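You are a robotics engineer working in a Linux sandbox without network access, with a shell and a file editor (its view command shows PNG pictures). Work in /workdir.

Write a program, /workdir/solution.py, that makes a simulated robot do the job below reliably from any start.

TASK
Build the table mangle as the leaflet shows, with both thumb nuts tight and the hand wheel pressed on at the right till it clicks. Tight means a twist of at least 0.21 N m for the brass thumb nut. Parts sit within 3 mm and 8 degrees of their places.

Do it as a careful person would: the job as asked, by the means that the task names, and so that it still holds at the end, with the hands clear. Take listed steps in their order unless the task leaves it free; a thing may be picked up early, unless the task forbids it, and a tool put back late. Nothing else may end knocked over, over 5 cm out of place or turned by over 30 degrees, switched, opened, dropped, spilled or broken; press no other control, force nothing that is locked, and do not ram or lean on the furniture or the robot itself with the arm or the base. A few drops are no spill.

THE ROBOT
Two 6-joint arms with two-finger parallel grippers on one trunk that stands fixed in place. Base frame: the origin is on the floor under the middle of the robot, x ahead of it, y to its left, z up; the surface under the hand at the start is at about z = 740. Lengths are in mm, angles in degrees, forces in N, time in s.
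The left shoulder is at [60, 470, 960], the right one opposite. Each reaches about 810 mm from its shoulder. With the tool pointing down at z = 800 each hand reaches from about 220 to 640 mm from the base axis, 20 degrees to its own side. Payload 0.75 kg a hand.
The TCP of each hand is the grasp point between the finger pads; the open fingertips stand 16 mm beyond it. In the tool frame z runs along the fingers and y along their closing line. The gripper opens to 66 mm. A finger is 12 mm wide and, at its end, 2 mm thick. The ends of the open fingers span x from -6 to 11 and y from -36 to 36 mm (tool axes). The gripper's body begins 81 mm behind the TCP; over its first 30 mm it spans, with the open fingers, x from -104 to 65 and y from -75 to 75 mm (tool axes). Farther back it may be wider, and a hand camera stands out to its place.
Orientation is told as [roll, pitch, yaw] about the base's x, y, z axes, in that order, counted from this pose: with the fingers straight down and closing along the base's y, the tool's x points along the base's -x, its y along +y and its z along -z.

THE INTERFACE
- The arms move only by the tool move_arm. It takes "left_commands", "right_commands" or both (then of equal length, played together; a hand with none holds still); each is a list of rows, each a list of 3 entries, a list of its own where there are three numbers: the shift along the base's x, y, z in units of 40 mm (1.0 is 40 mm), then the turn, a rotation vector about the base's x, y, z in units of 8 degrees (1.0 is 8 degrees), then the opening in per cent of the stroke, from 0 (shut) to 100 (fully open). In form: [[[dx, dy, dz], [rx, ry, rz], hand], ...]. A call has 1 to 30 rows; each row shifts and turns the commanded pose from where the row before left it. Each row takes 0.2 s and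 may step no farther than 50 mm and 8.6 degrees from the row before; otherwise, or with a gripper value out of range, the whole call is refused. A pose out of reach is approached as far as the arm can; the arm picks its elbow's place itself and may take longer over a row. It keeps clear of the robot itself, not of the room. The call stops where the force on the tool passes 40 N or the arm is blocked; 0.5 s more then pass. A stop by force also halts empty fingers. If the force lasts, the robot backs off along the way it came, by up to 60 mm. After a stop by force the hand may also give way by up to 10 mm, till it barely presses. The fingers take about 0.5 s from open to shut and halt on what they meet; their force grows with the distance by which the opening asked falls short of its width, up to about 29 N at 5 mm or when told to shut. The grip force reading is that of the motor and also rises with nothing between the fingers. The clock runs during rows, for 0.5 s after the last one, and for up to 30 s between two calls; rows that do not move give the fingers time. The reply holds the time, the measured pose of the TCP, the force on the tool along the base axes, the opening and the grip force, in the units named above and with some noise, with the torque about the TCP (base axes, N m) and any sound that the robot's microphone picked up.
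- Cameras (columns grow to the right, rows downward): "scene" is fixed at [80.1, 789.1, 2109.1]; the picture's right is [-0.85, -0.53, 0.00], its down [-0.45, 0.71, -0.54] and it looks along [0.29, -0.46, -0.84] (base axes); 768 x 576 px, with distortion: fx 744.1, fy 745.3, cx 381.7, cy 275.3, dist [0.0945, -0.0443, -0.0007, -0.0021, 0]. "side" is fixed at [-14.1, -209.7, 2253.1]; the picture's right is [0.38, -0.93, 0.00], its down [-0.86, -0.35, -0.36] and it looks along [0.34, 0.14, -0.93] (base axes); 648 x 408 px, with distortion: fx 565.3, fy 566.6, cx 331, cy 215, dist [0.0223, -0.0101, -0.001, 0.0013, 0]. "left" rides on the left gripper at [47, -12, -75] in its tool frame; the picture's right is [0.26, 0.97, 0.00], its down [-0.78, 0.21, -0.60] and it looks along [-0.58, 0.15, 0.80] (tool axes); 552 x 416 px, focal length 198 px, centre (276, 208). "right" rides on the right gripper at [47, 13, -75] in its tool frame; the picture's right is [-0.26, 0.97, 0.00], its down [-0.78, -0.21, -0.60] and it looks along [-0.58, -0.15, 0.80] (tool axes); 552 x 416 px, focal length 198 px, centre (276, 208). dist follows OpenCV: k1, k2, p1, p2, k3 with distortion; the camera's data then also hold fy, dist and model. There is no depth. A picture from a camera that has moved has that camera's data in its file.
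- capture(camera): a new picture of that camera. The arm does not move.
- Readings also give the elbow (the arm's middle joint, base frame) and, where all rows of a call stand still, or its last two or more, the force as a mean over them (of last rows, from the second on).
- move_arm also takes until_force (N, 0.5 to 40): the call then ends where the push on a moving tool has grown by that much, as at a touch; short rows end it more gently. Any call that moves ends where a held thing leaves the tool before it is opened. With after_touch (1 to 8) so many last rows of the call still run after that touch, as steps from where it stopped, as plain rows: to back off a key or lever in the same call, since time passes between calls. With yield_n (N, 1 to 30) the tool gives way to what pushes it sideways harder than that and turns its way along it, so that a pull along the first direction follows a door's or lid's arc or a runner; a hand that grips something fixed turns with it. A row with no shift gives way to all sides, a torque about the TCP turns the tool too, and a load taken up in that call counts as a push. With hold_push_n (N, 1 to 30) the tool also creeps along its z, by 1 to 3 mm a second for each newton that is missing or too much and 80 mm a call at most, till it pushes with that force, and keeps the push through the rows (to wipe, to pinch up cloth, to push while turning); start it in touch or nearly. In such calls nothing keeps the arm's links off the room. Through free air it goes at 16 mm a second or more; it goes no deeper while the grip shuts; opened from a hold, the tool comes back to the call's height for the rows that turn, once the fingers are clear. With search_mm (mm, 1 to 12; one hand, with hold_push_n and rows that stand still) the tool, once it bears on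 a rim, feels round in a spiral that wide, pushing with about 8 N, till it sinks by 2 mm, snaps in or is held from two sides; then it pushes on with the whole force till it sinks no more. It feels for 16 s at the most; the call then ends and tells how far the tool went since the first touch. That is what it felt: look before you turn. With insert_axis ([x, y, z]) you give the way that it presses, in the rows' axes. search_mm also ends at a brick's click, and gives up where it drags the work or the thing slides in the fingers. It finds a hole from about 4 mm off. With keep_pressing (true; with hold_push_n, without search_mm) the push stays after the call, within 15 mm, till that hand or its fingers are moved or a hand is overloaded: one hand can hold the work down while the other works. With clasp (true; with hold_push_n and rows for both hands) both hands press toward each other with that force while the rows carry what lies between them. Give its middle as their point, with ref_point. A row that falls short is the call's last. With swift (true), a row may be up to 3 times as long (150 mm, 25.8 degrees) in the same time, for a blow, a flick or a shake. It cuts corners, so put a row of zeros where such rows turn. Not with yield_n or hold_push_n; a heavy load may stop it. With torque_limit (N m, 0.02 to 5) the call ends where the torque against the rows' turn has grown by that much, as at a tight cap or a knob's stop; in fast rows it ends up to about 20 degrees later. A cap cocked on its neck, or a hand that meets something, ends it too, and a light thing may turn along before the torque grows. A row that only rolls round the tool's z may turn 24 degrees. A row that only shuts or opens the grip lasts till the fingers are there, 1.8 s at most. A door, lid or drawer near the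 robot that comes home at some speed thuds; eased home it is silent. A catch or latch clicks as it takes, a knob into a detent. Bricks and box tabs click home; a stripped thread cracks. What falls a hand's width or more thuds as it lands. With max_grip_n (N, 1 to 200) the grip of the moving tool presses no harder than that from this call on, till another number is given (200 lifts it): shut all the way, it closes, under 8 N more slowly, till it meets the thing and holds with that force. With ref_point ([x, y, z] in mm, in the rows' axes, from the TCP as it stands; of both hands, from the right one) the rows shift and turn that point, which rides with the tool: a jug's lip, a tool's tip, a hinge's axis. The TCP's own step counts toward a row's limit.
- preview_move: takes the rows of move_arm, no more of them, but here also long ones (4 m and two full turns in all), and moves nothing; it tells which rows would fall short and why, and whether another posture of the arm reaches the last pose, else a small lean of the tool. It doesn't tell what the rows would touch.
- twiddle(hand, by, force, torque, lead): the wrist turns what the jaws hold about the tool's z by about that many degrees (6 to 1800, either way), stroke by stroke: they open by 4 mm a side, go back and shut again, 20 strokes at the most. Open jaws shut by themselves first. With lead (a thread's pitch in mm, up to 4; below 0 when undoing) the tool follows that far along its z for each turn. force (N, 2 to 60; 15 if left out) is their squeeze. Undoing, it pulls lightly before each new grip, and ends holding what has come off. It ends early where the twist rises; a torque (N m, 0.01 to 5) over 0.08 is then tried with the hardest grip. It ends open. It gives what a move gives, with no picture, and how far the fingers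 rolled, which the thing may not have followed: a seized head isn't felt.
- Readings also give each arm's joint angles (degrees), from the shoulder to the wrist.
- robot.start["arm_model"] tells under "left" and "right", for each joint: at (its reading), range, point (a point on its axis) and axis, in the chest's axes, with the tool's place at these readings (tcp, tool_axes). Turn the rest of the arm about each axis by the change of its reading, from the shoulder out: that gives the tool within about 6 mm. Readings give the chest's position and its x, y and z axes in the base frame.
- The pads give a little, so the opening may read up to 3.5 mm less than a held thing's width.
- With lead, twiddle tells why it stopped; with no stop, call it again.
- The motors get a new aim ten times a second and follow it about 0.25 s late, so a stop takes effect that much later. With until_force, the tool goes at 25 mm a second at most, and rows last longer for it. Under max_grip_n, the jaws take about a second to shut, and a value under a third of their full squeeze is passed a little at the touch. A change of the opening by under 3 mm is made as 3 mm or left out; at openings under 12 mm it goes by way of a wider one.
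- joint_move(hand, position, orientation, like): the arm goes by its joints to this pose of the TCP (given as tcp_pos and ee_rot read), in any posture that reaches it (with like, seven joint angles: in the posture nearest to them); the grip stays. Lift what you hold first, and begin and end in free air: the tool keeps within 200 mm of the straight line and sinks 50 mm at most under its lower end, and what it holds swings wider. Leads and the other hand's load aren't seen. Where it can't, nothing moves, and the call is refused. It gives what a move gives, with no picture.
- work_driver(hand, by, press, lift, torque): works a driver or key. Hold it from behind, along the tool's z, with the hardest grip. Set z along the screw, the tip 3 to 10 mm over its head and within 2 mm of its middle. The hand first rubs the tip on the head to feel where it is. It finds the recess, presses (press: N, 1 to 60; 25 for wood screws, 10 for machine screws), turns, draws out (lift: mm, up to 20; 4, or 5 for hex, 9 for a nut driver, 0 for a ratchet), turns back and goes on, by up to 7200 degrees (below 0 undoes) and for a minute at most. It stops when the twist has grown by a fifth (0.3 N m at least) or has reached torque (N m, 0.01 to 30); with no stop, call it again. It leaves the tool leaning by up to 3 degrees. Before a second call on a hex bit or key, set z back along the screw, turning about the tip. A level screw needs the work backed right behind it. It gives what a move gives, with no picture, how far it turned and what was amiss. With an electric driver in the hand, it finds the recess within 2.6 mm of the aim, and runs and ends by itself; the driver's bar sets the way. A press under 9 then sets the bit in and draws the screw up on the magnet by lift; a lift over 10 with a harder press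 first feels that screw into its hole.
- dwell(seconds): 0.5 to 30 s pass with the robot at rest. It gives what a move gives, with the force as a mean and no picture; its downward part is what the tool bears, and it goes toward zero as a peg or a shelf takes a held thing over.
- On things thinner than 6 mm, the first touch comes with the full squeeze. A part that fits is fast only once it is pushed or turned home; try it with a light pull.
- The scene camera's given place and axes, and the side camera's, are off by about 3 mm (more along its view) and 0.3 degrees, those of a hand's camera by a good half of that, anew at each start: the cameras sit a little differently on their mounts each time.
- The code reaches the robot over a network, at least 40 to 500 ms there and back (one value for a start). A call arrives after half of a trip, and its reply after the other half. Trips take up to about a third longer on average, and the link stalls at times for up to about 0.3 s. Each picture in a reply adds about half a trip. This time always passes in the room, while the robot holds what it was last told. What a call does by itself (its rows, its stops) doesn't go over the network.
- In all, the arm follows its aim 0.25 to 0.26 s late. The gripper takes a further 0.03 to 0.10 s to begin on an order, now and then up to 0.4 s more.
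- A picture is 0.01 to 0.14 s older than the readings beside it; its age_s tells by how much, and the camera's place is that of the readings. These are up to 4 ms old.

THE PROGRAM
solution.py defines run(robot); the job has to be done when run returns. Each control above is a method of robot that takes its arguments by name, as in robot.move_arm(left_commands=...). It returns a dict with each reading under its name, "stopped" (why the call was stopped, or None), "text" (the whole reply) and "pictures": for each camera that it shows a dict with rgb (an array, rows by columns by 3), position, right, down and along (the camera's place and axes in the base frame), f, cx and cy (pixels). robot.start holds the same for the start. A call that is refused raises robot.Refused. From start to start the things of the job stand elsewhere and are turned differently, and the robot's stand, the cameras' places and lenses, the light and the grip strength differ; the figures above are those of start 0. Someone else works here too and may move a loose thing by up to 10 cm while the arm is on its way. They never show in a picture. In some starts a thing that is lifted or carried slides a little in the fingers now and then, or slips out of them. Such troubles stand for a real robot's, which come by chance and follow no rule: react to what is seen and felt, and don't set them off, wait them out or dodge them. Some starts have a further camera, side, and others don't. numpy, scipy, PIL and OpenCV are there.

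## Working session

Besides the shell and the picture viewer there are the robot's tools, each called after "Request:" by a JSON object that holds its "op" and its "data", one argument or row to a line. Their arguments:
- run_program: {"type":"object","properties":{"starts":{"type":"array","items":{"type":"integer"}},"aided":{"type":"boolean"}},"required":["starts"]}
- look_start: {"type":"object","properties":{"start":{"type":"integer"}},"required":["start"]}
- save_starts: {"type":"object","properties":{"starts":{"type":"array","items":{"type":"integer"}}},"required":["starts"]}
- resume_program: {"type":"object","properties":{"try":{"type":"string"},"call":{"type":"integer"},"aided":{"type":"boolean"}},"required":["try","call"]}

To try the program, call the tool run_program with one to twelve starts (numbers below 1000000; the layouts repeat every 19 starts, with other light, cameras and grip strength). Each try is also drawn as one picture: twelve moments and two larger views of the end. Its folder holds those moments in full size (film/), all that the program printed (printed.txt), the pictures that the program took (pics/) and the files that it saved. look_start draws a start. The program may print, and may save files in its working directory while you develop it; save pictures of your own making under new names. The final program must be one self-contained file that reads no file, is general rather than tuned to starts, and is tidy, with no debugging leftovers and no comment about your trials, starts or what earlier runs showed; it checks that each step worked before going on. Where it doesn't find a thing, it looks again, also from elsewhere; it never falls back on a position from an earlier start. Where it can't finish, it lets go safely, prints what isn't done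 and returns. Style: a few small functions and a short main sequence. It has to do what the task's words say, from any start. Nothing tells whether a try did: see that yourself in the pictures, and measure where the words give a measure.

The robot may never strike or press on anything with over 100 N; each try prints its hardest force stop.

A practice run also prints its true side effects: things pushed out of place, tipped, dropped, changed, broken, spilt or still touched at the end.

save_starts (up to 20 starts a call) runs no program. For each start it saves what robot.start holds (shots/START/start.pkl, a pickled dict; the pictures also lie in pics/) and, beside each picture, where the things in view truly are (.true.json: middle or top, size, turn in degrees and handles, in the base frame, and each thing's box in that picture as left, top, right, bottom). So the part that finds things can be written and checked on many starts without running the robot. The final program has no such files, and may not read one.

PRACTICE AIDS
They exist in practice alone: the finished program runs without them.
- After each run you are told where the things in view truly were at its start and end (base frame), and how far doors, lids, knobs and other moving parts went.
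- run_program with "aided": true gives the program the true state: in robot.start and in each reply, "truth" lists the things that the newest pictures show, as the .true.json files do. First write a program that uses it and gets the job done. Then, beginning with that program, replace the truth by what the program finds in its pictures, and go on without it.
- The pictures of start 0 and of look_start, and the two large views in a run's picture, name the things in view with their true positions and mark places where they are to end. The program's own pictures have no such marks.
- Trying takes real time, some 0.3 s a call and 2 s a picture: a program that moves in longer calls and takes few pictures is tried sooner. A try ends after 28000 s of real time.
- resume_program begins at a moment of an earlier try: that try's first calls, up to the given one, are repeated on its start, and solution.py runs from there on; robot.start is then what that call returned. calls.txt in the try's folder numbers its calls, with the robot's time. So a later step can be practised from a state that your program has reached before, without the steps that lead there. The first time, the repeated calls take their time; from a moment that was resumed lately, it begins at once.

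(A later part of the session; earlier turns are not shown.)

```bash
cd /workdir && cat src/g_parts.py src/h_cell.py
```

```text
# ---------------------------------------------------------------- how parts are held and where they go

PAD = 3  # the middle of the pads, along the tool's x


class Part(Body):
    """A loose part. Its turns are the rotations that leave it looking the same."""

    def __init__(self, name, shape, turns, *grips):
        super().__init__(shape)
        self.name, self.turns, self.rests = name, np.array(turns), [shift(z=-shape.corners[0, 2])]
        self.look_alikes = turn(Z, {GREY_ROLLER: (0, 180), WHEEL: range(0, 360, 10)}.get(shape, (0,)))
        self.clearness = 0.75 if shape is PAN else 1
        self.weight = {GREY_ROLLER: 3.5, CREAM_ROLLER: 4, BAR: 1.5}.get(shape, 0)
        self.play = {BEARING: 2.5, BLOCK: 2.5, GREY_ROLLER: 3, CREAM_ROLLER: 3, PAN: 3, BUFFER: 1.5, BOARD: 1.5}.get(shape, 1.2)
        self.squeeze = 10 if shape is BUFFER else 200
        if shape in (GREY_ROLLER, CREAM_ROLLER):
            self.rests = [shift(z=28)]
        self.in_tool, self.held_width, self.seated, self.last_seen, self.turns_done = None, 0, False, np.zeros(3), 0
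        poses, widths, costs = map(np.array, zip(*itertools.chain(*grips)))
        free = hand_gap('left', poses, np.minimum(widths + 10, STROKE), [Body(shape, np.eye(4))], 5) > 2
        self.grips, self.widths, self.costs = poses[free], widths[free], costs[free]


def pinches(axis, width, spots, depths=((5, 0), (10, 0.5)), spins=(0,)):
    """Tool pose, width and cost of each way to pinch along the axis, at each spot (x, y, z, cost)."""
    facing = (turn(Z, -90), np.eye(4), turn(X, 90))[axis]
    return [(turn(Z, spin) @ shift(x, y, z) @ facing @ turn(Y, lean) @ turn(Z, roll) @ shift(-PAD, 0, -depth),
             width, cost + extra)
            for (x, y, z, cost), (depth, extra), spin in itertools.product(spots, depths, spins)
            for lean in np.arange(0, 360, 6) for roll in (0, 180)]


def along_y(x, z, places, cost=0):
    """Spots along a long part; they cost more away from its middle."""
    return [(x, y, z, cost + (y / 35) ** 2) for y in places]


def hand_gap(hand, tools, widths, bodies, far):
    """Least distance of the hand from the bodies, at each tool pose and opening."""
    return np.min([gaps(shape, poses, bodies, spacing, far) for shape, poses, spacing in hand_pieces(hand, tools, widths)], axis=0)


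def make_parts():
    half, upright, lying = turn(Z, [0, 180]), turn(Z, np.arange(0, 360, 10)), turn(Y, np.arange(0, 360, 8))
    middle = (-30, -15, 0, 15, 30)
    pairs = [part for _ in range(2) for part in (
        Part('bearing', BEARING, half, pinches(Y, 25, [(0, 0, 10, 0), (-9, 0, 13, 0.4), (-12, 0, 19, 0.9)])),
        Part('pressure block', BLOCK, half, pinches(Y, 25, [(0, 0, 12.5, 0), (-9, 0, 12.5, 0.5)])),
        Part('buffer', BUFFER, upright, pinches(Y, 21.6, [(0, 0, 14, 0), (0, 0, 19, 0.6)], spins=(0, 5))),
        Part('thumb nut', NUT, upright, pinches(Y, 27, [(0, 0, 12, 0)])))]
    return [Part('cream roller', CREAM_ROLLER, [*lying, *(half[1] @ lying)], pinches(X, 40, along_y(0, 0, middle))),
            Part('grey roller', GREY_ROLLER, lying, pinches(X, 40, along_y(0, 0, middle))),
            Part('top bar', BAR, half, pinches(X, 16, along_y(0, 18, middle)), pinches(Z, 7.7, along_y(-18, 3.8, middle, 0.5))),
            Part('hand wheel', WHEEL, half[:1], pinches(Y, 23.4, [(0, 0, 24, 0)], spins=range(0, 360, 30))),
            Part('drip pan', PAN, half, pinches(X, 1.2, along_y(-28.1, 16, (-55, -35, -15, 0, 15, 35, 55))),
                 pinches(X, 57.4, along_y(0, 15, (-55, -35, -15, 0, 15, 35, 55), 0.5))),
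            Part('feed board', BOARD, half, pinches(X, 41.6, along_y(0, 8, (-45, -25, 0, 25, 45)), ((11, 0),)),
                 pinches(Z, 11.5, along_y(-8, 5.8, (-45, -25, 0, 25, 45)))),
            *pairs]


def way_down(seat, gate, above, short=0):
    """Poses of a part that is lowered to its seat: clear of it, about to enter, and where it is let go."""
    return [shift(z=height) @ seat for height in (above, gate, short)]


def pan_ways():
    """From the front; with its far side raised, the hand needs less reach."""
    tipped = [(a / 12, shift(-29, 0, 12) @ turn(Y, -a) @ shift(29)) for a in (0, 8, 16, 24)]
    return [(cost, [shift(-105, 0, 45) @ T, shift(z=12) @ T, T]) for cost, T in tipped]


def slide_ways(side, floor, shorts):
    """Down between the posts; where the arm cannot follow all the way, the part slides the rest."""
    return [(short / 12 + abs(yaw) / 2, way_down(shift(0, 95 * side, floor) @ turn(Z, yaw), 168.8 - floor, 186 - floor, short))
            for short in shorts for yaw in (0, -2.5, 2.5)]


def buffer_ways(block):
    return [(short / 4, way_down(block @ shift(z=19.5), 12, 45, short)) for short in (0, 4, 8, 12)]


def roller_ways(height, gate):
    return [(abs(roll) / 30, [shift(z=218) @ turn(Y, roll), shift(z=gate) @ turn(Y, roll * (gate > 150)), shift(z=height)])
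            for roll in (0, -20, 20)]


def bar_ways():
    return [(abs(a) / 6, way_down(shift(z=166.3 + 0.5 * abs(a)) @ turn(Y, a), 27, 42)) for a in (0, -5, 5, -10, 10)]


def nut_ways(side):
    return [(0, way_down(shift(-19.5 * side, 95 * side, 181.3), 12.5, 32))]


def board_ways():
    tipped = [(a / 6 + short / 8, shift(-52, 0, 66.6 + 0.2 * a) @ turn(Y, a), short) for a in (0, 4, 8) for short in (0, 4, 8)]
    return [(cost, [shift(-20, 0, 38) @ T, shift(z=19) @ T, shift(z=short) @ T]) for cost, T, short in tipped]


def wheel_ways(roller):
    tip = roller @ shift(y=-141) @ turn(X, 90)
    return [(0, [tip @ shift(z=out) @ turn(Z, spin) for out in (25, 3, -25)]) for spin in range(0, 360, 15)]
# ---------------------------------------------------------------- the work cell

PARKED = np.array([0, -10, 75, 0, 100, 0.0])
ERROR_DOUBT = np.array([1, 0.7, 0.7, 2.5, 1.5, 4, 1.2, 1.2, 2.2, 0.15, 0.15, 0.15, 2.2, 2.2, 1.5])
SIGHT_DOUBT = np.array([0.5, 0.5, 0.5, 0.15, 0.15, 0.15])


class Cell:
    """Both arms and what is known of the things around them."""

    def __init__(self, robot):
        self.robot, self.random = robot, np.random.default_rng(0)
        self.arms = {hand: Arm(robot, hand) for hand in SIDE}
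        self.frame, self.table, self.leaflet, self.rest = Body(FRAME), Body(TABLE), Body(LEAFLET), Body(REST)
        self.parts, self.sightings, self.unseen = [], [], []

    def note(self, *_):
        pass

    def other(self, arm):
        return self.arms['left' if arm.hand == 'right' else 'right']

    def holder(self, part):
        return next((arm for arm in self.arms.values() if arm.load is part), None)

    def things(self, *without):
        """The bodies on the table whose place is known."""
        for arm in self.arms.values():
            if arm.load:
                arm.load.pose = arm.tool() @ arm.load.in_tool
        bodies = [self.frame, self.leaflet, self.rest, *self.parts]
        return [body for body in bodies if body.pose is not None and body not in without]

    def screens(self, arm, *without):
        """The bodies that may hide something from the arm's camera."""
        return self.things(*without) + self.other(arm).bodies()

    def room(self, arm, q, width=None, far=25, with_other=True):
        """Least distance of the arm and its load from all else, for each row of joint angles."""
        pieces = arm.pieces(q, arm.width if width is None else width)
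        fixed = self.things(arm.load) + [self.table, PLATFORM] + self.unseen
        others = self.other(arm).bodies() if with_other else []
        least = [gaps(shape, poses, fixed, spacing, far) for shape, poses, spacing in pieces]
        least += [gaps(shape, poses, others, 25, far + 15) - 15 for shape, poses, _ in pieces]
        if arm.load:
            carried = arm.tool(q) @ arm.load.in_tool
            least.append(gaps(arm.load.shape, carried, fixed + others, 5, far))
            least.append(gaps(arm.load.shape, inv(pieces[1][1]) @ carried, [Body(FORE_LINK, np.eye(4))], 12, far))
        return np.min(least, axis=0)

    def is_free(self, arm, a, b, margin):
        """Whether the arm keeps its distance on the straight way between two rows of joint angles."""
        q = fill_in([a, *stages(a, b)], 14)
        if b[1] < a[1] - 1 and arm.strain(q).max() > max(MOST_STRAIN, arm.strain(a) + 0.03):
            return False
        need = min(margin, self.room(arm, q[[0, -1]], far=margin + 3).min() - 2)
        return all((self.room(arm, q[k::4], far=margin + 1) > need).all() for k in range(min(4, len(q))))

    def way_out(self, arm, q, margin):
        """Joint angles at which the arm has more room, the tool having gone straight there from q."""
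        tool, start = arm.tool(q), self.room(arm, q[None], far=margin)[0]
        if start >= margin:
            return q
        usual = np.array([[0, 0, 1], -tool[:3, 2]])
        directions = unit(np.vstack([usual, usual.mean(0) + 0.5 * self.random.normal(size=(30, 3))]))
        tools = np.tile(tool, (len(directions), 17, 1, 1))
        tools[..., :3, 3] += directions[:, None] * np.arange(0, 170, 10)[:, None]
        ways = arm.joints(tools, q[4])
        room = self.room(arm, np.nan_to_num(ways).reshape(-1, 6), far=margin).reshape(len(ways), -1)
        fine = (room > start - 1) & (leeway(ways) > min(leeway(q) - 1, 2))
        merit = room - np.cumsum(np.where(fine, 0.1 + 1 / np.maximum(room, 1), np.inf), axis=1)
        return ways[np.unravel_index(merit.argmax(), merit.shape)]

    def corners(self, arm, start, goal, margin):
        """The corners of a free way between two rows of joint angles."""
        outs, ins = [start], [goal]
        if self.is_free(arm, start, goal, margin):
            return ins
        for k in range(60):
            for known, end in ((outs, start), (ins, goal)):
                q = self.raised(end, k)
                if self.room(arm, q[None], far=margin)[0] >= margin and self.is_free(arm, end, q, margin):
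                    known.append(q)
                    if self.is_free(arm, outs[-1], ins[-1], margin):
                        return outs[1:][-1:] + ins[1:][-1:] + [goal]
        raise Trouble(f'no free way for the {arm.hand} arm')

    def travel(self, arm, goal, margin=20):
        """Takes the arm to the joint angles: straight out of a tight place, and straight into one."""
        arm.drift = np.eye(4)
        start, end = (self.way_out(arm, q, margin + 2) for q in (arm.q, goal))
        corners = self.corners(arm, start, end, margin)
        if abs(start - arm.q).max() > 0.1:
            arm.glide(arm.tool(start), 14)
        for a, b in itertools.pairwise([start, *corners]):
            for q in stages(a, b):
                arm.swing(q)
        if abs(end - goal).max() > 0.1:
            arm.glide(arm.tool(goal), 14)

    def raised(self, q, k):
        """Joint angles above and behind q; farther off and more random as k grows."""
        lift = 6 + 3 * min(k, 8)
        q = q + [0, -lift, 0.3 * lift, 0, 0, 0] + self.random.normal(size=6) * min(max(k - 2, 0), 15)
        q[4] = np.clip(q[4], -95, 115) if abs(q[4]) > 12 else np.copysign(12, q[4])
        return np.clip(q, [-100, -55, 20, -165, -95, -165], [100, 68, 150, 165, 115, 165])

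    def park(self, arm):
        if abs(arm.q - PARKED).max() > 8:
            self.travel(arm, PARKED)

    def viewpoints(self, arm, target, distances, count=1500, steepest=85, flattest=25):
        """Joint angles at which the camera looks at the target point from about those distances."""
        u = self.random.uniform
        aim = turn(Z, u(0, 360, count)) @ turn(Y, 90 + u(flattest, steepest, count))
        aim[:, :3, 3] = target - aim[:, :3, 2] * u(*distances, (count, 1))
        cameras = aim @ turn(Z, u(0, 360, count)) @ turn(X, u(-25, -5, count))
        q = arm.joints(cameras @ inv(arm.camera_in_tool()), 1)
        return q[leeway(q) > 4]

    def go_look(self, arm, points, distances, cost=None, margin=25, without=(), **limits):
        """Moves the camera to where it sees most of the points, and takes a picture."""
        q = self.viewpoints(arm, points.mean(0), distances, **limits)
        costs = cost(q) if cost else norm((q - arm.q) * [1.5, 1.5, 1, 0.7, 0.7, 0.5], axis=1) / 400
        order = np.argsort(costs)[:120]
        order = order[self.room(arm, q[order], far=margin + 1) > margin][:25]
        if not len(order):
            raise Trouble(f'no place for the {arm.hand} camera to look from')
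        screens = self.screens(arm, *without)
        best = min(order, key=lambda i: costs[i] - Camera(arm, arm.tool(q[i])).shows(points, screens).mean())
        self.travel(arm, q[best], min(margin, 30))
        return self.look(arm)

    def look(self, arm, picture=None):
        view = View(arm, picture or self.robot.capture(camera=arm.hand)['pictures'][arm.hand])
        tone = view.balance(shift(590, 0, 740) if self.table.pose is None else self.table.pose, arm.table_tone)
        arm.table_tone = tone
        return view

    def register(self, view, doubt=2 * SIGHT_DOUBT, reaches=(3, 2, 2)):
        """Corrects the view's pose by the frame's edges in it."""
        screens = self.screens(self.arms[view.hand], self.frame)
        fit = Fit(self.frame, [view], screens, doubt, view.pose, reaches)
        view.pose = self.frame.pose @ inv(fit.pose) @ view.pose
        return fit

    def calibrate(self):
        """Finds the arms' errors and the frame's pose that best explain all sightings of the frame."""
        def misses(x):
            frame = shift(*x[:3]) @ turn(Z, x[3])
            errors = dict(zip(self.arms, x[4:].reshape(2, -1)))
            out = [root @ step_between(np.eye(4), seen @ inv(frame) @ view.pose_with(errors[view.hand]))
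                   for view, seen, root in self.sightings]
            return np.concatenate([*out, [x[2] - 740], x[4:] / np.tile(ERROR_DOUBT, 2)])

        pose = self.frame.pose
        x = np.r_[pose[:3, 3], step_between(np.eye(4), pose)[5], np.ravel([a.errors for a in self.arms.values()])]
        x = least_squares(misses, x, loss='soft_l1', f_scale=2, max_nfev=6, x_scale='jac').x
        self.frame.pose = shift(*x[:3]) @ turn(Z, x[3])
        self.table.pose = self.frame.pose
        for arm, errors in zip(self.arms.values(), x[4:].reshape(2, -1)):
            arm.errors = errors

    def sight_frame(self, view, rough):
        """Adds a picture of the frame to the calibration, if the frame's edges fit it well."""
        reaches = (24, 24, 16, 12, 8, 6, 4, 3, 2, 2) if rough else (10, 6, 4, 3, 2, 2)
        fit = self.register(view, np.array([15, 15, 15, 4, 4, 4]) / (1 if rough else 3), reaches)
        if fit.score > 0.55 and fit.met > 80:
            root = np.linalg.cholesky(inv(inv(fit.weight) + np.diag(SIGHT_DOUBT ** 2))).T
            self.sightings.append((view, inv(view.pose) @ self.frame.pose, root))
            self.calibrate()
        return fit

    def spot_frame(self, views):
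        """First guess of the frame's pose: where its shape covers the most green."""
        places = np.array(list(itertools.product(range(450, 760, 10), range(-150, 300, 10), [740])))
        points = FRAME.skin(25)
        ring = carry(shift(-10), box(-90, 90, -155, 155, 0, 0))
        ring = np.vstack([np.linspace(ring[a], ring[b], 12) for a, b in ((0, 2), (2, 6), (6, 4), (4, 0))])
        green = sum(sign * sample(view.share('green'), view.pixels(places[:, None] + cloud)).mean(1)
                    for view in views for sign, cloud in ((1, points), (-1, ring)))
        self.frame.pose = self.table.pose = shift(*places[green.argmax()])
        return green.max() / len(views)

    def survey_frame(self, arm, count):
        """Looks at the frame in postures that differ as much as they can."""
        views, been = [], [arm.q]
        for k in range(count):
            def sameness(q):
                spread = norm((q[:, None] - np.array(been)) * [2, 1.5, 1, 0.8, 1, 0.5], axis=2)
                return -np.minimum(spread.min(1), 110) / 150 + spread[:, -1] / 800
            known = sum(view.hand == arm.hand for view, _, _ in self.sightings)
            points = carry(self.frame.pose, FRAME.skin(25))
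            views.append(self.go_look(arm, points, (230, 330) if known < 2 else (180, 300), sameness,
                                      margin=60 if known < 2 else 35, without=[self.frame]))
            self.sight_frame(views[-1], known < 3)
            been.append(arm.q)
        return views

    def overview(self, arm, y):
        """A picture of the table around y, from high above its near edge."""
        points = np.array(list(itertools.product(range(380, 760, 60), range(y - 150, y + 151, 50), [760])))

        def slant(q):
            eye = (arm.tool(q) @ arm.camera_in_tool())[:, :3, 3]
            return norm(eye[:, :2] - [420, y], axis=1) / 600 + norm(q - arm.q, axis=1) / 1200
        return self.go_look(arm, points, (370, 450), slant, flattest=50)

    def find_frame(self):
        """Finds the frame and learns from it how far the arms' readings are off."""
        self.table.pose = shift(590, 0, 740)
        self.unseen = [Body(Shape(any=[box(330, 900, -600, 700, 700, 950), box(720, 999, -600, 700, 700, 1050)]), np.eye(4))]
        left, right = self.arms.values()
        self.park(right)
        views = []
        for y in (100, 0, 200, 300):
            views.append(self.overview(left, y))
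            self.spot_frame(views)
            self.sight_frame(views[-1], True)
            if self.sightings:
                break
        else:
            raise Trouble('the frame was not found')
        self.unseen = [Body(shape, self.frame.pose) for shape in (Shape(any=[box(-260, 300, -600, 600, 0, 50)]), LEAFLET_ZONE)]
        views += self.survey_frame(left, 8)
        self.park(left)
        views += self.survey_frame(right, 8)
        return views
```

```bash
cd /workdir && cat src/i_plan.py src/j_find.py
```

```text
# ---------------------------------------------------------------- choosing arms and grips

BACK_OFF, WIDE, NARROW = 40, 14, 8  # how far the hand draws back; how far the fingers open to take and to let go
SIGHT_LINE = unit(np.array([-44, 0, 81.0]))  # of a hand camera to a held part; depth along it is seen poorly
Move = collections.namedtuple('Move', 'kind arm grip width bend way cost taker', defaults=[None])


def reach_cost(q):
    least = leeway(q).min(-1)
    return np.where(least > -1.5, 5 / (np.maximum(least, -1.5) + 3), np.inf)


class Moves:
    """All arms, grips and wrist bends with which a part may go along one of the ways, or back along it.

    A cost is a hope until its move has been checked. A hold is the number of an arm and a grip."""

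    def __init__(self, kind, cell, part, grips, ways, spare):
        self.kind, self.arms, self.spare, self.part = kind, list(cell.arms.values()), spare, part
        self.grips, self.widths, grip_costs, self.least_gaps = grips
        self.obstacles = cell.things(part) + [cell.table, PLATFORM] + cell.unseen
        way_costs, self.ways = (np.array(column) for column in zip(*ways))
        ends = self.ways[:, -1] @ self.grips[:, None]
        hopes = np.array([[reach_cost(arm.joints(ends, bend)[:, :, None]) for bend in (1, -1)] for arm in self.arms])
        self.arm, flipped, self.grip, self.way = np.nonzero(np.isfinite(hopes))
        self.bend, self.hold = 1 - 2 * flipped, 2 * self.grip + self.arm
        self.fee = way_costs[self.way] + grip_costs[self.grip] / 2
        if kind == 'put':
            sight = ends[self.grip, self.way, :3, :3] @ SIGHT_LINE
            ahead = unit(self.ways[:, -1, :3, 3] - self.ways[:, -2, :3, 3])[self.way]
            self.fee += 1.2 * norm(np.cross(sight, ahead), axis=1)
        self.cost = self.fee + hopes[np.isfinite(hopes)] + 0.25
        self.checked = np.zeros(len(self.cost), bool)

    def check(self, chosen):
        for number, arm in enumerate(self.arms):
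            i = chosen[self.arm[chosen] == number]
            way, g = self.ways[self.way[i]], self.grip[i]
            tools = np.insert(way, -1, (way[:, -2] + way[:, -1]) / 2, axis=1) @ self.grips[g, None]
            tools = np.concatenate([tools, tools[:, -1:] @ [shift(z=-BACK_OFF * k) for k in (0, 0.5, 1)]], 1)
            q, count = arm.joints(tools, self.bend[i, None]), tools.shape[1]
            opening = np.minimum(self.widths[g, None] + self.spare * (np.arange(count) >= count - 3), STROKE)
            gap = np.where(abs(np.diff(q, axis=1)).max((1, 2)) < 50, 12.0, 0)
            for coarse, k in itertools.product((6, 1), np.roll(range(count), 3)):
                alive = np.flatnonzero(gap > self.least_gaps[g])
                for shape, poses, spacing in arm.pieces(q[alive, k], opening[alive, k]):
                    gap[alive] = np.minimum(gap[alive], gaps(shape, poses, self.obstacles, spacing * coarse, 12))
            strain = arm.strain(q, self.part).max(1)
            cost = self.fee[i] + reach_cost(q) + 3 / np.maximum(gap, 1) + 2 * np.maximum(strain - MOST_STRAIN + 1, 0)
            self.cost[i] = np.where((gap > self.least_gaps[g]) & ((strain < MOST_STRAIN) | (self.kind == 'put')), cost, np.inf)
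        self.checked[chosen] = True

    def move(self, i):
        g = self.grip[i]
        return Move(self.kind, self.arms[self.arm[i]], self.grips[g], self.widths[g], self.bend[i],
                    self.ways[self.way[i]], self.cost[i])


class Handovers:
    """Pairs of moves with which one arm may pass a part to the other in the air."""

    def __init__(self, cell, part, grips, wishes, count=40000):
        u = cell.random.uniform
        poses = turn(Y, u(-50, 50, 40)) @ turn(Z, u(0, 360, 40)) @ turn(X, u(-15, 15, 40))
        poses[:, :3, 3] = u([380, -80, 980], [440, 80, 1040], (40, 3))
        self.moves = m = Moves('pass', cell, part, grips, [(0, [pose, pose]) for pose in poses], WIDE)
        pairs = [np.zeros((2, 0), int)]
        for way, arm in itertools.product(range(40), range(2)):
            odds = [np.exp(-m.cost - wish[m.hold]) * (m.way == way) * (m.arm == (arm + k) % 2) for k, wish in enumerate(wishes)]
            if min(map(np.sum, odds)) > 0:
                pairs.append([cell.random.choice(len(p), count // 80, p=p / p.sum()) for p in odds])
        self.giver, self.taker = np.hstack(pairs)
        self.cost, self.checked = m.cost[self.giver] + m.cost[self.taker], np.zeros(len(self.giver), bool)

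    def check(self, chosen):
        m = self.moves
        for number in range(2):
            i = chosen[m.arm[self.giver[chosen]] == number]
            gap = np.full(len(i), 25.0)
            for backs in ((0, 0), (0, BACK_OFF), (BACK_OFF, 0)):
                alive, pieces = np.flatnonzero(gap > 12), []
                for arm, j, back in zip(np.roll(m.arms, number), (self.giver[i[alive]], self.taker[i[alive]]), backs):
                    q = arm.joints(m.ways[m.way[j], -1] @ m.grips[m.grip[j]] @ shift(z=-back), m.bend[j])
                    gap[alive] *= leeway(q) > 3
                    pieces.append(arm.pieces(np.nan_to_num(q), m.widths[m.grip[j]] + WIDE)[1:])
                for (a, at, spacing), (b, there, _) in itertools.product(*pieces):
                    gap[alive] = np.minimum(gap[alive], gaps(a, inv(there) @ at, [Body(b, np.eye(4))], 3 * spacing, 25))
            self.cost[i] += np.where(gap > 12, 25 / np.maximum(gap, 1) - 1, np.inf)
        self.checked[chosen] = True

    def move(self, i):
        return self.moves.move(self.giver[i])._replace(taker=self.moves.move(self.taker[i]), cost=self.cost[i])


def least_by(keys, costs, count):
    least = np.full(count, np.inf)
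    np.minimum.at(least, keys, costs)
    return least


def cheapest(start, chain, limit):
    """Cost and moves of the cheapest path through the chain, if it is under the limit.

    Each link is a table with the states that its moves lead from and to; start is the cost of each first state."""
    size = len(start) + 1000
    for turn_number in range(40):
        costs = [table.cost + 0.12 * turn_number * ~table.checked + 1e-9 * np.arange(len(table.cost)) for table, _, _ in chain]
        before, after = [start[chain[0][1]]], [0]
        for (_, _, out), (_, into, _), cost in zip(chain, chain[1:], costs):
            before.append(least_by(out, before[-1] + cost, size)[into])
        for (_, into, _), (_, _, out), cost in zip(chain[::-1], chain[-2::-1], costs[::-1]):
            after.insert(0, least_by(into, after[0] + cost, size)[out])
        totals = [sum(terms) for terms in zip(before, costs, after)]
        if totals[0].min(initial=np.inf) > limit + 0.12 * turn_number * len(chain):
            break
        best = [(table, total.argmin()) for (table, _, _), total in zip(chain, totals)]
        if all(table.checked[i] for table, i in best):
            return totals[0].min(), [table.move(i) for table, i in best]
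        for (table, _, _), total in zip(chain, totals):
            i = np.flatnonzero(~table.checked & (total < np.inf))
            table.check(i[np.argsort(total[i])[:int(80 * 1.5 ** min(turn_number, 10))]])
    return np.inf, None


def lifts(poses, turns):
    return [(0, [shift(z=30) @ pose @ T, pose @ T]) for pose in poses for T in turns]


def free_places(cell, part):
    """Where the part may stand on the table, near the front edge, between the arms."""
    yaws = [0] if len(part.turns) > 2 else np.arange(0, 180, 20)
    places = np.array([cell.table.pose @ shift(x, y) @ turn(Z, yaw) @ part.rests[0]
                       for x, y, yaw in itertools.product((-245, -220, -195), range(-220, 200, 30), yaws)])
    gap = gaps(part.shape, places, cell.things(part), 8, 40)
    inside = carry(inv(cell.table.pose) @ places, part.shape.corners)[..., 0].min(1) > TABLE.corners[0, 0] + 3
    return cell.random.permutation(places[(gap > 25) & inside])[:14 if len(yaws) == 1 else 60]


def route(cell, part, ways):
    """The moves that bring the part to the end of one of the ways: directly, or changing grip on the way."""
    ways, holder = [(cost, np.array(way) @ T) for cost, way in ways for T in part.turns], cell.holder(part)
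    grips = part.grips, part.widths, part.costs, np.full(len(part.grips), 1.5)
    start, first, found = np.zeros(2 * len(part.grips)), [], (np.inf, None)
    if holder:
        held, number = [np.array([x]) for x in (inv(part.in_tool), part.held_width, 0, 0.3)], int(holder.hand == 'right')
        put = Moves('put', cell, part, held, ways, NARROW)
        found = cheapest(np.where(np.arange(2) == number, 0, np.inf), [(put, put.hold, put.hold)], 20)
        if found[0] < 6:
            return found[1]
        grips = [np.concatenate(pair) for pair in zip(grips, held)]
        start = np.where(np.arange(len(start) + 2) == len(start) + number, 0, np.inf)
    else:
        take = Moves('take', cell, part, grips, lifts([part.pose], part.turns), WIDE)
        first = [(take, take.hold, take.hold)]
    put = Moves('put', cell, part, grips, ways, NARROW)
    last = [(put, put.hold, put.hold)]

    def consider(fee, middle):
        nonlocal found
        cost, moves = cheapest(start + fee, first + middle + last, min(found[0], 40))
        found = min(found, (cost, moves), key=lambda pair: pair[0])

    if not holder:
        consider(0, [])
    places, turns = free_places(cell, part), part.turns[::max(1, len(part.turns) // 12)]
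    if found[0] > 7 and len(places):
        lay = Moves('lay', cell, part, grips, lifts(places, turns), WIDE)
        consider(3, [(lay, lay.hold, lay.way // len(turns)), (lay, lay.way // len(turns), lay.hold)])
    if found[0] > 10 and part.shape.radius > 60:
        sources = start + (least_by(take.hold, take.cost, len(start)) if first else 0)
        goals = least_by(put.hold, put.cost, len(start))
        for stages in ([sources, goals], [sources, np.zeros(len(start)), goals]):
            if found[0] > 4 + 4 * len(stages):
                tables = [Handovers(cell, part, grips, wishes) for wishes in itertools.pairwise(stages)]
                consider(4 * len(tables), [(h, h.moves.hold[h.giver], h.moves.hold[h.taker]) for h in tables])
    if not found[1]:
        raise Trouble(f'no way to bring the {part.name} to its place')
    return found[1]
# ---------------------------------------------------------------- finding the parts

ROUGHLY_LYING, LYING = np.array([5, 5, 1.5, 0.4, 0.4, 8]), np.array([2.5, 2.5, 1.5, 0.4, 0.4, 4])


def fit_lying(part, pose, views, others, doubt):
    """Fits a part that lies on the table, also turned in the ways that look much alike."""
    pivot = shift(*pose[:3, 3])
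    fit = best_fit(Body(part.shape, pose), views, others, doubt, pivot)
    if len(part.look_alikes) > 1:
        bodies = [Body(part.shape, fit.pose @ T) for T in part.look_alikes]
        body = max(bodies, key=lambda body: sum(evidence(body, view, others) for view in views))
        fit = Fit(body, views, others, ROUGHLY_LYING, shift(*body.pose[:3, 3]), (3, 3, 2, 2))
    return fit


def search(cell, part, views):
    """Looks for the part all over the table in the views, and takes the best fit for its pose if it is good."""
    def area(step):
        x, y = np.meshgrid(np.arange(-270, 260, step), np.arange(-620, 560, step))
        return carry(cell.table.pose, np.dstack([x, y, 0 * x]))

    part.pose, fits = None, []
    others = cell.things() + [Body(LEAFLET_ZONE, cell.frame.pose)]
    found = [(colour, pose, view) for view in views for rest in part.rests
             for colour, pose in spot(view, part.shape, rest, area, others)]
    found.sort(key=lambda item: -item[0])
    for colour, pose, view in found[:5]:
        if colour > found[0][0] - 0.25 and all(norm(pose[:3, 3] - fit.pose[:3, 3]) > 6 for _, fit in fits):
            near = [v for v in views if v is view or v.shows(carry(pose, part.shape.skin(10)), others).mean() > 0.6]
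            for yaw in (0, 90) if part.shape in (BEARING, BLOCK) else (0,):
                turned = stepped(pose, np.array([0, 0, 0, 0, 0, yaw]))
                fits.append((colour, fit_lying(part, turned, near, cell.things(), ROUGHLY_LYING)))
    fits = [(colour, fit) for colour, fit in fits if gaps(part.shape, fit.pose[None], cell.things())[0] > -3]
    if fits:
        colour, best = max(fits, key=lambda item: item[1].score + 0.3 * item[0])
        cell.note('search', part, colour, best, fits)
        if best.score + 0.3 * colour > 0.65 * part.clearness:
            part.pose = best.pose
    return part.pose is not None


def overviews(cell, places):
    views = []
    for y in places:
        arm = cell.arms['left' if y > 50 else 'right']
        cell.park(cell.other(arm))
        views.append(cell.overview(arm, y))
    return views


def rest_under(cell, roller):
    """The pose of the rest, which holds both rollers side by side."""
    axis, middle = roller.pose[:3, 1], roller.pose[:3, 3]
    pose = shift(*middle[:2], cell.table.pose[2, 3]) @ turn(Z, np.degrees(np.arctan2(-axis[0], axis[1])))
    return pose @ shift(-42.2 * np.sign(pose[0, 0]))


def find_parts(cell):
    """Takes stock of the table; looks again from elsewhere for what is missing."""
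    views = []
    for places in ((-250, -50, 150, 400), (480, 280, 0, -170), (-320, -100, 100, 340)):
        views += overviews(cell, places)
        for part in cell.parts:
            if part.pose is None and search(cell, part, views) and part.shape is GREY_ROLLER:
                cell.rest.pose = rest_under(cell, part)
        if all(part.pose is not None for part in cell.parts):
            break
    cell.unseen = [Body(LEAFLET_ZONE, cell.frame.pose)]


def find_again(cell, part):
    """Looks for a part that has gone, first around where it was last seen."""
    part.pose, views = None, []
    for offset in (0, -90, 90, -200, 200, -400, 400):
        views += overviews(cell, [int(np.clip(part.last_seen[1] + offset, -330, 480))])
        if len(views) > 1 and search(cell, part, views):
            return
    raise Trouble(f'the {part.name} was not found')
```

```bash
cd /workdir && cat src/k_hand.py src/l_fasten.py src/m_job.py; echo ------; cat w/job.py w/hooks.py w/go.sh w/build.py w/S.py w/ed.py w/out.sh
```

```text
# ---------------------------------------------------------------- taking and placing

SLIPPED, HELD = np.array([3, 0.7, 3, 1.5, 7, 1.5]), np.array([1.5, 0.7, 1.5, 1, 2.5, 1])
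OFFERED = np.array([2.5, 2.5, 2.5, 1.2, 1.2, 1.2])


def sight_loose(cell, arm, part, first):
    """Corrects the pose of a part that is about to be taken; returns how it has moved."""
    view, giver, before = cell.look(arm), cell.holder(part), part.pose
    screens, pivot = cell.screens(arm, part), shift(*part.middle())
    if not first:
        fit = Fit(part, [view], screens, (OFFERED if giver else LYING) / 2, pivot)
    elif giver:
        fit = best_fit(part, [view], screens, OFFERED, pivot)
    else:
        fit = fit_lying(part, part.pose, [view], screens, ROUGHLY_LYING)
    cell.note('loose', part, view, fit)
    if fit.score < 0.42 * part.clearness:
        if not giver:
            part.last_seen = part.middle()
            search(cell, part, [view])
        raise Trouble(f'the {part.name} was not where it had been')
    part.pose = fit.pose
    if giver:
        part.in_tool = inv(giver.tool()) @ part.pose
    return part.pose @ inv(before)


def sight_held(cell, arm, doubt=SLIPPED, at_frame=False):
    """Measures how the part lies in the hand and, at the frame, where the hand truly is."""
    part, view = arm.load, cell.look(arm)
    screens = cell.screens(arm, part)
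    fit = (best_fit if doubt is SLIPPED else Fit)(part, [view], screens, doubt, arm.tool() @ shift(PAD, 0, 6))
    cell.note('held', part, view, fit)
    if fit.score > 0.35 * part.clearness:
        part.in_tool = inv(arm.tool()) @ fit.pose
    if at_frame:
        before = view.pose
        cell.note('frame', cell.frame, view, cell.register(view))
        arm.drift = view.pose @ inv(before) @ arm.drift
    return view


def grasp(cell, part, move):
    """Goes to the part, looks at it again and shuts the fingers on it."""
    arm, goal, part.pose = move.arm, move.way[-1] @ move.grip, move.way[-1]
    arm.set_fingers(move.width + WIDE)
    cell.travel(arm, arm.joints(goal @ shift(z=-BACK_OFF), move.bend))
    seen = sight_loose(cell, arm, part, True) @ goal
    if norm(step_between(goal, seen)) > 9:
        raise Trouble(f'the {part.name} lies otherwise than was thought')
    cell.note('settle', arm.settle(seen @ shift(z=-BACK_OFF), ROUGH))
    arm.glide(seen @ shift(z=-4))
    cell.note('glide', step_between(arm.tool(), seen @ shift(z=-4)))
    seen = sight_loose(cell, arm, part, False) @ seen
    cell.note('settle', arm.settle(seen))
    arm.set_fingers(0, max_grip_n=part.squeeze)
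    cell.note('width', arm.width, move.width, arm.reply[arm.hand + '_grip_force'], step_between(arm.tool(), seen))
    if not -4 < arm.width - move.width < 3:
        arm.set_fingers(move.width + WIDE)
        arm.glide(arm.tool() @ shift(z=-BACK_OFF))
        raise Trouble(f'the fingers missed the {part.name}')
    part.in_tool, part.held_width = inv(arm.tool()) @ part.pose, move.width
    arm.load = part
    part.in_tool[1, 3] -= (part.in_tool @ move.grip)[1, 3]


def let_go(cell, arm, spare):
    """Opens the fingers and draws the hand back along them."""
    cell.things()
    part, arm.load = arm.load, None
    arm.drive([arm.q])
    arm.set_fingers(part.held_width + spare)
    arm.glide(arm.tool() @ shift(z=-BACK_OFF))


def take(cell, part, move):
    cell.park(cell.other(move.arm))
    grasp(cell, part, move)
    move.arm.glide(shift(z=30) @ move.arm.tool())
    sight_held(cell, move.arm)


def hand_over(cell, part, move):
    giver, taker = move.arm, move.taker.arm
    cell.park(taker)
    cell.travel(giver, giver.joints(move.way[-1] @ move.grip, move.bend))
    giver.settle(move.way[-1] @ move.grip, ROUGH)
    sight_held(cell, giver)
    width = part.held_width
    grasp(cell, part, move.taker._replace(way=[giver.tool() @ part.in_tool]))
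    giver.load = None
    giver.set_fingers(width + WIDE)
    giver.glide(giver.tool() @ shift(z=-BACK_OFF))
    cell.park(giver)
    sight_held(cell, taker)


def lay(cell, part, move):
    arm = move.arm
    cell.travel(arm, arm.joints(move.way[0] @ move.grip, move.bend))
    sight_held(cell, arm)
    goal = move.way[-1] @ inv(part.in_tool)
    arm.glide(shift(z=6) @ goal)
    arm.glide(shift(z=-4) @ goal, 4)
    cell.note('lay', step_between(goal, arm.tool()))
    let_go(cell, arm, WIDE)
    part.pose = move.way[-1]


def fetch(cell, part, ways):
    """Gets the part into a hand that can put it in; returns that move."""
    for _ in range(6):
        if part.pose is None:
            find_again(cell, part)
        move = route(cell, part, ways)[0]
        cell.note('move', move)
        if move.kind == 'put':
            return move
        {'take': take, 'pass': hand_over, 'lay': lay}[move.kind](cell, part, move)
    raise Trouble(f'no good grip on the {part.name}')


def misfit(part, pose, goal, axis):
    """How far a corner of the part at the pose is off the goal at most, across the axis and along it."""
    off = carry(pose, part.shape.corners) - carry(goal, part.shape.corners)
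    return norm(np.cross(off, axis), axis=1).max(), abs(off @ axis).max()


def approach(cell, arm, near, gate, axis):
    """Brings the load to the gate in small steps, so that the joints stay wound the same way."""
    part = arm.load
    for tolerance in np.array([0.6, 0.8, 1, 1.3]) * part.play:
        arm.glide(near @ inv(part.in_tool))
        for share in (0.4, 0.7, 1):
            arm.drive([arm.joints(stepped(near, share * step_between(near, gate)) @ inv(part.in_tool))])
        cell.note('approach', step_between(gate, arm.tool() @ part.in_tool))
        if misfit(part, arm.tool() @ part.in_tool, gate, axis)[0] < tolerance or arm.strain(arm.q) > MOST_STRAIN:
            return


def slide_in(cell, arm, gate, end):
    """Steps the load on toward the end till it is there or held up; returns the distance that is left."""
    part, free, back = arm.load, arm.force, step_between(end, gate)
    length, axis = norm(back[:3]), -unit(back[:3])
    aim = left = (end - arm.tool() @ part.in_tool)[:3, 3] @ axis
    while left > 0.7 and left - aim < 22:
        guided = 8 < left < length - 9
        if (free - arm.force) @ axis > (15 if guided else 8) and left - aim > 3:
            break
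        aim = min(aim, left + 2) - (min(8, left - 6) if guided else 2.5)
        arm.drive([arm.joints(stepped(end, back * aim / length) @ inv(part.in_tool))])
        left = (end - arm.tool() @ part.in_tool)[:3, 3] @ axis
        cell.note('slide', round(left, 1), round(aim, 1), step_between(end, arm.tool() @ part.in_tool), arm.force - free)
    return left


def withdraw(arm, to, axis):
    """Draws the load back along the axis, as far as the pose."""
    back = (to - arm.tool() @ arm.load.in_tool)[:3, 3] @ axis
    arm.glide(shift(*back * axis) @ arm.tool(), 6)


def insert(cell, part, move):
    """Brings the part along its way; where it catches at the gate, it tries a little to the sides."""
    arm, (hover, gate, end) = move.arm, move.way
    axis = unit(end[:3, 3] - gate[:3, 3])
    near = stepped(gate, 11 * step_between(gate, hover) / norm(hover[:3, 3] - gate[:3, 3]))
    cell.travel(arm, arm.joints(hover @ move.grip, move.bend))
    sight_held(cell, arm, at_frame=True)
    arm.settle(hover @ inv(part.in_tool), ROUGH, point=part.in_tool)
    across = unit(np.cross(axis, arm.tool()[:3, :3] @ SIGHT_LINE + [0.01, 0.02, 0]))
    doubt = HELD
    for depth, side in ((0, 0), (0, 0), (-2, 0), (2, 0), (0, 2), (0, -2), (-4, 0), (4, 0)):
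        aside = shift(*depth * np.cross(axis, across) + side * across)
        arm.glide(near @ inv(part.in_tool))
        sight_held(cell, arm, doubt, at_frame=True)
        approach(cell, arm, aside @ near, aside @ gate, axis)
        if slide_in(cell, arm, aside @ gate, aside @ end) < 3.5:
            sight_held(cell, arm, at_frame=True)
            cell.note('misfit', np.array(misfit(part, arm.tool() @ part.in_tool, end, axis)))
            if max(misfit(part, arm.tool() @ part.in_tool, end, axis)) < 6:
                return
        withdraw(arm, near, axis)
        doubt = SLIPPED
    arm.glide(hover @ inv(part.in_tool))
    raise Trouble(f'the {part.name} does not go in')


def check_seat(cell, arm, part, seat):
    """Whether the part is seen to sit at the seat."""
    pose = min((seat @ T for T in part.turns), key=lambda T: norm(step_between(part.pose, T)[3:]))
    released, part.pose = part.pose, pose
    view = cell.look(arm)
    cell.note('frame', cell.frame, view, cell.register(view))
    fit = Fit(part, [view], cell.screens(arm, part), np.array([2, 2, 2, 3, 3, 3]), shift(*part.middle()), (5, 3, 2, 2))
    cell.note('seat', part, view, fit)
    return fit.score > 0.3 and norm(fit.step[:3]) < 3


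def mount(cell, part, ways, seat):
    ways, seat = [(cost, cell.frame.pose @ np.array(way)) for cost, way in ways], cell.frame.pose @ seat
    for _ in range(4):
        try:
            move = fetch(cell, part, ways)
            insert(cell, part, move)
            let_go(cell, move.arm, NARROW)
            part.seated = check_seat(cell, move.arm, part, seat)
            return
        except Trouble as trouble:
            print(trouble)
    raise Trouble(f'the {part.name} is not in its place')
# ---------------------------------------------------------------- screwing and pressing

PITCH, THREAD_LENGTH, STROKE_STEP = 1.0, 6.0, 4
TIGHT = 0.28  # N m; the task's twist, with a margin for the reading


def longest_run(flags, most):
    """Indices of the longest run of true flags; of its middle, if it is longer than most."""
    runs = [list(run) for flag, run in itertools.groupby(range(len(flags)), flags.__getitem__) if flag]
    run = max(runs, key=len, default=[])
    return run[max(0, (len(run) - most) // 2):][:most]


def plan_stroke(cell, nut, seat):
    """The arm, its bend and the tool poses of the longest clockwise stroke about the stud."""
    strokes, around = [], seat @ turn(Z, -np.arange(0, 480, STROKE_STEP)) @ shift(z=13)
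    nut.pose = seat
    for arm, bend, roll, tilt in itertools.product(cell.arms.values(), (1, -1), (0, 180), range(0, 90, 4)):
        tools = around @ turn(Y, 180 - tilt) @ turn(Z, roll) @ shift(-PAD, 0, -10)
        q = arm.joints(tools, bend)
        good = (leeway(q) > 2) & (q[:, 2] > 27) & (q[:, 1] < 65) & (abs(np.gradient(q, axis=0)).max(1) < 15)
        if good.any():
            good[good] = cell.room(arm, q[good], 26 + WIDE, 4, with_other=False) > 2.5
            run = longest_run(good, 30)
            strokes.append((len(run) - tilt / 30, arm, bend, tools[run]))
    merit, *stroke = max(strokes, key=lambda stroke: stroke[0], default=[0])
    if merit < 2:
        raise Trouble(f'no arm can turn the {nut.name}')
    return stroke


def screw_down(cell, nut, seat):
    """Turns the nut stroke by stroke; once it resists, a short pull shows whether it bears the twist."""
    arm, bend, tools = plan_stroke(cell, nut, seat)
    cell.note('stroke', arm.hand, bend, len(tools), np.degrees(np.arccos(-tools[0, 2, 2])))
    lifted = shift(z=max(THREAD_LENGTH - PITCH * nut.turns_done, 0)) @ tools
    cell.park(cell.other(arm))
    arm.set_fingers(27 + WIDE)
    cell.travel(arm, arm.joints(lifted[0] @ shift(z=-BACK_OFF), bend))
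    arm.glide(lifted[0])
    resists = tight = False
    while not tight and nut.turns_done < 10:
        lifted = shift(z=max(THREAD_LENGTH - PITCH * nut.turns_done, 0)) @ tools
        path = arm.joints(lifted)
        arm.drive(path[norm(path - arm.q, axis=1).argmin()::-1], fingers=27 + WIDE)
        miss = arm.settle(lifted[0], np.array([3, 3, 3.5, 4, 4, 4]), 3)
        try:
            arm.drive(path[1:4] if resists else path[1:], fingers=0, **({} if resists else {'torque_limit': TIGHT}))
            tight, resists = resists and arm.torque[2] > TIGHT, arm.torque[2] > TIGHT
        except Stopped as stop:
            resists = True
            cell.note('stop', stop)
        nut.turns_done += norm(path - arm.q, axis=1).argmin() * STROKE_STEP / 360
        cell.note('turn', round(nut.turns_done, 2), miss[:3], step_between(arm.tool(), lifted[-1])[:3], arm.torque[2], arm.force, arm.width)
    arm.set_fingers(27 + WIDE)
    arm.glide(arm.tool() @ shift(z=-BACK_OFF))
    return arm
# ---------------------------------------------------------------- the job


def pick_part(cell, name, side=0):
    """The loose part of that name; of two, the one that lies more to that side."""
    loose = [part for part in cell.parts if part.name == name and not part.seated]
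    return max(loose, key=lambda part: -np.inf if part.pose is None else side * part.pose[1, 3])


def steps():
    yield 'drip pan', 0, lambda cell: (pan_ways(), shift(z=12))
    for s in (-1, 1):
        yield 'bearing', s, lambda cell, s=s: (slide_ways(s, 49.5, (0, 25, 50)), shift(0, 95 * s, 49.5))
    yield 'grey roller', 0, lambda cell: (roller_ways(70, 86), shift(z=70))
    yield 'cream roller', 0, lambda cell: (roller_ways(110, 182), shift(z=110))
    for s in (-1, 1):
        yield 'pressure block', s, lambda cell, s=s: (slide_ways(s, 122, (0, 20)), shift(0, 95 * s, 122))
    for s in (-1, 1):
        yield 'buffer', s, lambda cell, s=s: (buffer_ways(shift(0, 95 * s, 122)), shift(0, 95 * s, 141.5))
    yield 'top bar', 0, lambda cell: (bar_ways(), shift(z=166.3))
    for s in (-1, 1):
        yield 'thumb nut', s, lambda cell, s=s: (nut_ways(s), shift(-19.5 * s, 95 * s, 181.3))
    yield 'feed board', 0, lambda cell: (board_ways(), shift(-52, 0, 66.6))
    yield 'hand wheel', 0, lambda cell: (wheel_ways(shift(z=70)), shift(0, -116, 70) @ turn(X, 90))
------
def job(robot):
    c,k0=begin(robot,RESUME); FIX(c)
    for k,(name,side,fn) in enumerate(steps()):
        if k<k0 or k in SKIP: continue
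        snapshot(c,k)
        if k>LAST: break
        say('=====',name,side)
        try:
            part=pick_part(c,name,side); ways,seat=fn(c); mount(c,part,ways,seat); say('seated',part.seated); part.seated=True
            if name=='thumb nut':
                seat=c.frame.pose@shift(z=-6.2)@seat; arm=screw_down(c,part,seat); say('tight',check_seat(c,arm,part,seat))
        finally: flush_sheet(str(k))
RESUME=None; LAST=99; SKIP=[]; FIX=lambda c:None
run=recorded(job)
# ---- DEV HOOKS
import pickle,time,traceback,sys,os
np.set_printoptions(precision=1,suppress=True,linewidth=200)
_src=open('/workdir/w/P.py').read(); exec(_src[_src.index('def draw('):])
class Rec:
    def __init__(s,robot):
        s._r=robot; s.start=robot.start; s.Refused=robot.Refused; s.log=[('start',{},s.pack(robot.start))]; s.n=0; s.t=0; s.truth=robot.start.get('truth')
    def pack(s,r):
        r=dict(r)
        if r.get('pictures'): r['pictures']={k:{**p,'rgb':cv2.imencode('.png',p['rgb'],[cv2.IMWRITE_PNG_COMPRESSION,1])[1]} for k,p in r['pictures'].items() if k in SIDE}
        return r
    def __getattr__(s,name):
        def call(**kw):
            try: r=getattr(s._r,name)(**kw)
            except s.Refused as e: s.log.append((name,kw,{'refused':str(e)})); say('REFUSED',name,e,np.array(kw.get('like',0))); raise
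            s.n+=1; s.t=r.get('t',s.t); s.log.append((name,kw,s.pack(r)))
            if r.get('truth'): s.truth=r['truth']
            return r
        return call
def recorded(body):
    def run(robot):
        R=robot if type(robot).__name__=='Replay' else Rec(robot); globals()['ROBOT']=R; t=time.process_time()
        try: body(R)
        except Exception: traceback.print_exc(file=sys.stdout)
        print('cpu',round(time.process_time()-t),'calls',R.n)
        if R is not robot: pickle.dump(R.log,open('log.pkl','wb')); print('\n'*3000)
    return run
def say(*a): print(f'[{ROBOT.n} {ROBOT.t:.0f}s]',*a,flush=True)
def desc(o):
    T=o.way[-1]@o.grip; q=o.arm.joints(np.array(o.way)@o.grip,o.bend)
    return f"{o.kind}:{o.arm.hand[0]} c{o.cost:.1f} w{o.width:.0f} t{np.degrees(np.arccos(-T[2,2])):.0f} az{np.degrees(np.arctan2(T[1,2],T[0,2])):.0f}{'v^'[int(T[2,0]>0)]} L{leeway(q).min():.0f} z{o.way[-1][2,3]-740:.0f}"+(' >'+desc(o.taker) if o.taker else '')
SHEET=[]
def note(cell,kind,*a):
    if kind=='search': say('search',a[0].name,round(a[1],2),round(a[2].score,2),xyz(a[2].pose))
    elif kind=='move': say(desc(a[0]))
    elif len(a)==3 and isinstance(a[2],Fit):
        body,view,fit=a; say(kind,getattr(body,'name',''),view.hand,f'{fit.score:.2f} {fit.met}',fit.step,'sd',np.sqrt(np.diag(inv(fit.weight))))
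        b=body if kind=='frame' else fit.body
        try: SHEET.append(draw(view,[b],cell.things(body),size=330,pad=25,text=f'{ROBOT.n} {kind} {fit.score:.2f}'))
        except Exception as e: pass
    else: say(kind,*a)
Cell.note=note
def flush_sheet(name):
    if SHEET: tile(SHEET[:25],f'sheet_{name}.jpg',5); del SHEET[:25]
    if SHEET: flush_sheet(name+'b')
def snapshot(cell,k):
    names={id(p):i for i,p in enumerate(cell.parts)}
    arms={h:{**{n:v for n,v in a.__dict__.items() if n not in('robot','load','reply')},'load':names.get(id(a.load))} for h,a in cell.arms.items()}
    parts=[{n:v for n,v in p.__dict__.items() if n in('pose','in_tool','held_width','seated','last_seen')} for p in cell.parts]
    pickle.dump(dict(arms=arms,parts=parts,frame=cell.frame.pose,rest=cell.rest.pose,k=k,n=ROBOT.n,start=START),open(f'snap_{k}.pkl','wb')); say('== SNAP',k)
def restore(path,robot=None):
    import types
    S=pickle.load(open(path,'rb')); c=Cell(types.SimpleNamespace(start=S['start'])); c.robot=robot; c.parts=make_parts(); globals()['START']=S['start']
    for p,d in zip(c.parts,S['parts']): p.__dict__.update(d)
    for h,a in c.arms.items():
        a.__dict__.update({n:v for n,v in S['arms'][h].items() if n not in('band','wound','wound_doubt')}); a.robot=robot; robot and a.read(robot.start); a.aim=S['arms'][h].get('aim',forward(h,a.q)); a.load=None if a.load is None else c.parts[a.load]
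    c.frame.pose=c.table.pose=S['frame']; c.rest.pose=S['rest']; c.unseen=[Body(LEAFLET_ZONE,c.frame.pose)]
    if robot: robot.n=S['n']
    return c,S['k']
def begin(robot,resume=None):
    if resume: return restore(resume,robot)
    globals()['START']={**{k:v for k,v in robot.start.items() if k!='pictures'},'pictures':{h:{**robot.start['pictures'][h],'rgb':None} for h in SIDE}}
    c=Cell(robot); c.parts=make_parts(); c.find_frame(); say('frame',xyz(c.frame.pose),len(c.sightings),[a.errors for a in c.arms.values()]); del SHEET[:]
    find_parts(c); return c,0
#!/bin/bash
# usage: go.sh 'python config lines'
cd /workdir; (cat w/job.py; echo "$1") > w/cur.py; python w/build.py w/cur.py
import glob,sys
mode=sys.argv[1] if len(sys.argv)>1 else 'dev'
text='\n\n'.join(open(f).read().rstrip('\n')+'\n' for f in sorted(glob.glob('/workdir/src/[a-z]_*.py')))
if mode!='final':
    text+='\n\n'+open('/workdir/w/hooks.py').read()
    if mode!='dev': text+='\n\n'+open(mode).read()
open('/workdir/solution.py','w').write(text); compile(text,'solution.py','exec'); print(len(text.splitlines()),'lines')
"load dev build offline; usage: exec, then c,k=restore(path)"
import sys,os,types
os.system('cd /workdir && python w/build.py dev >/dev/null && cp solution.py /tmp/devsol.py')
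exec(compile(open('/tmp/devsol.py').read(),'/tmp/devsol.py','exec'))
ROBOT=types.SimpleNamespace(n=0,t=0)
def step_of(c,k):
    name,side,fn=list(steps())[k]; ways,seat=fn(c); return pick_part(c,name,side),[(cost,c.frame.pose@np.array(w)) for cost,w in ways],c.frame.pose@seat
def sub(p,a,b):
    p='/workdir/src/'+p; s=open(p).read(); assert s.count(a)==1,(p,a,s.count(a)); open(p,'w').write(s.replace(a,b))
def between(p,a,b,new):
    p='/workdir/src/'+p; s=open(p).read(); i=s.index(a); j=s.index(b,i+1) if b else len(s); open(p,'w').write(s[:i]+new+s[j:])
#!/bin/bash
# usage: out.sh [run] [exclude regex]
cd /workdir; r=${1:-$(ls runs | tail -1)}; r=$(ls -d runs/$r* | head -1); grep -v '^$' $r/printed.txt | grep -Ev "${2:-search|\] frame  |\] settle|\] glide}" | sed -e 's/ sd \[.*//' -e 's/^\[\([0-9]*\) [0-9]*s\]/\1/' -e 's/  */ /g' | cut -c1-${3:-150}
```

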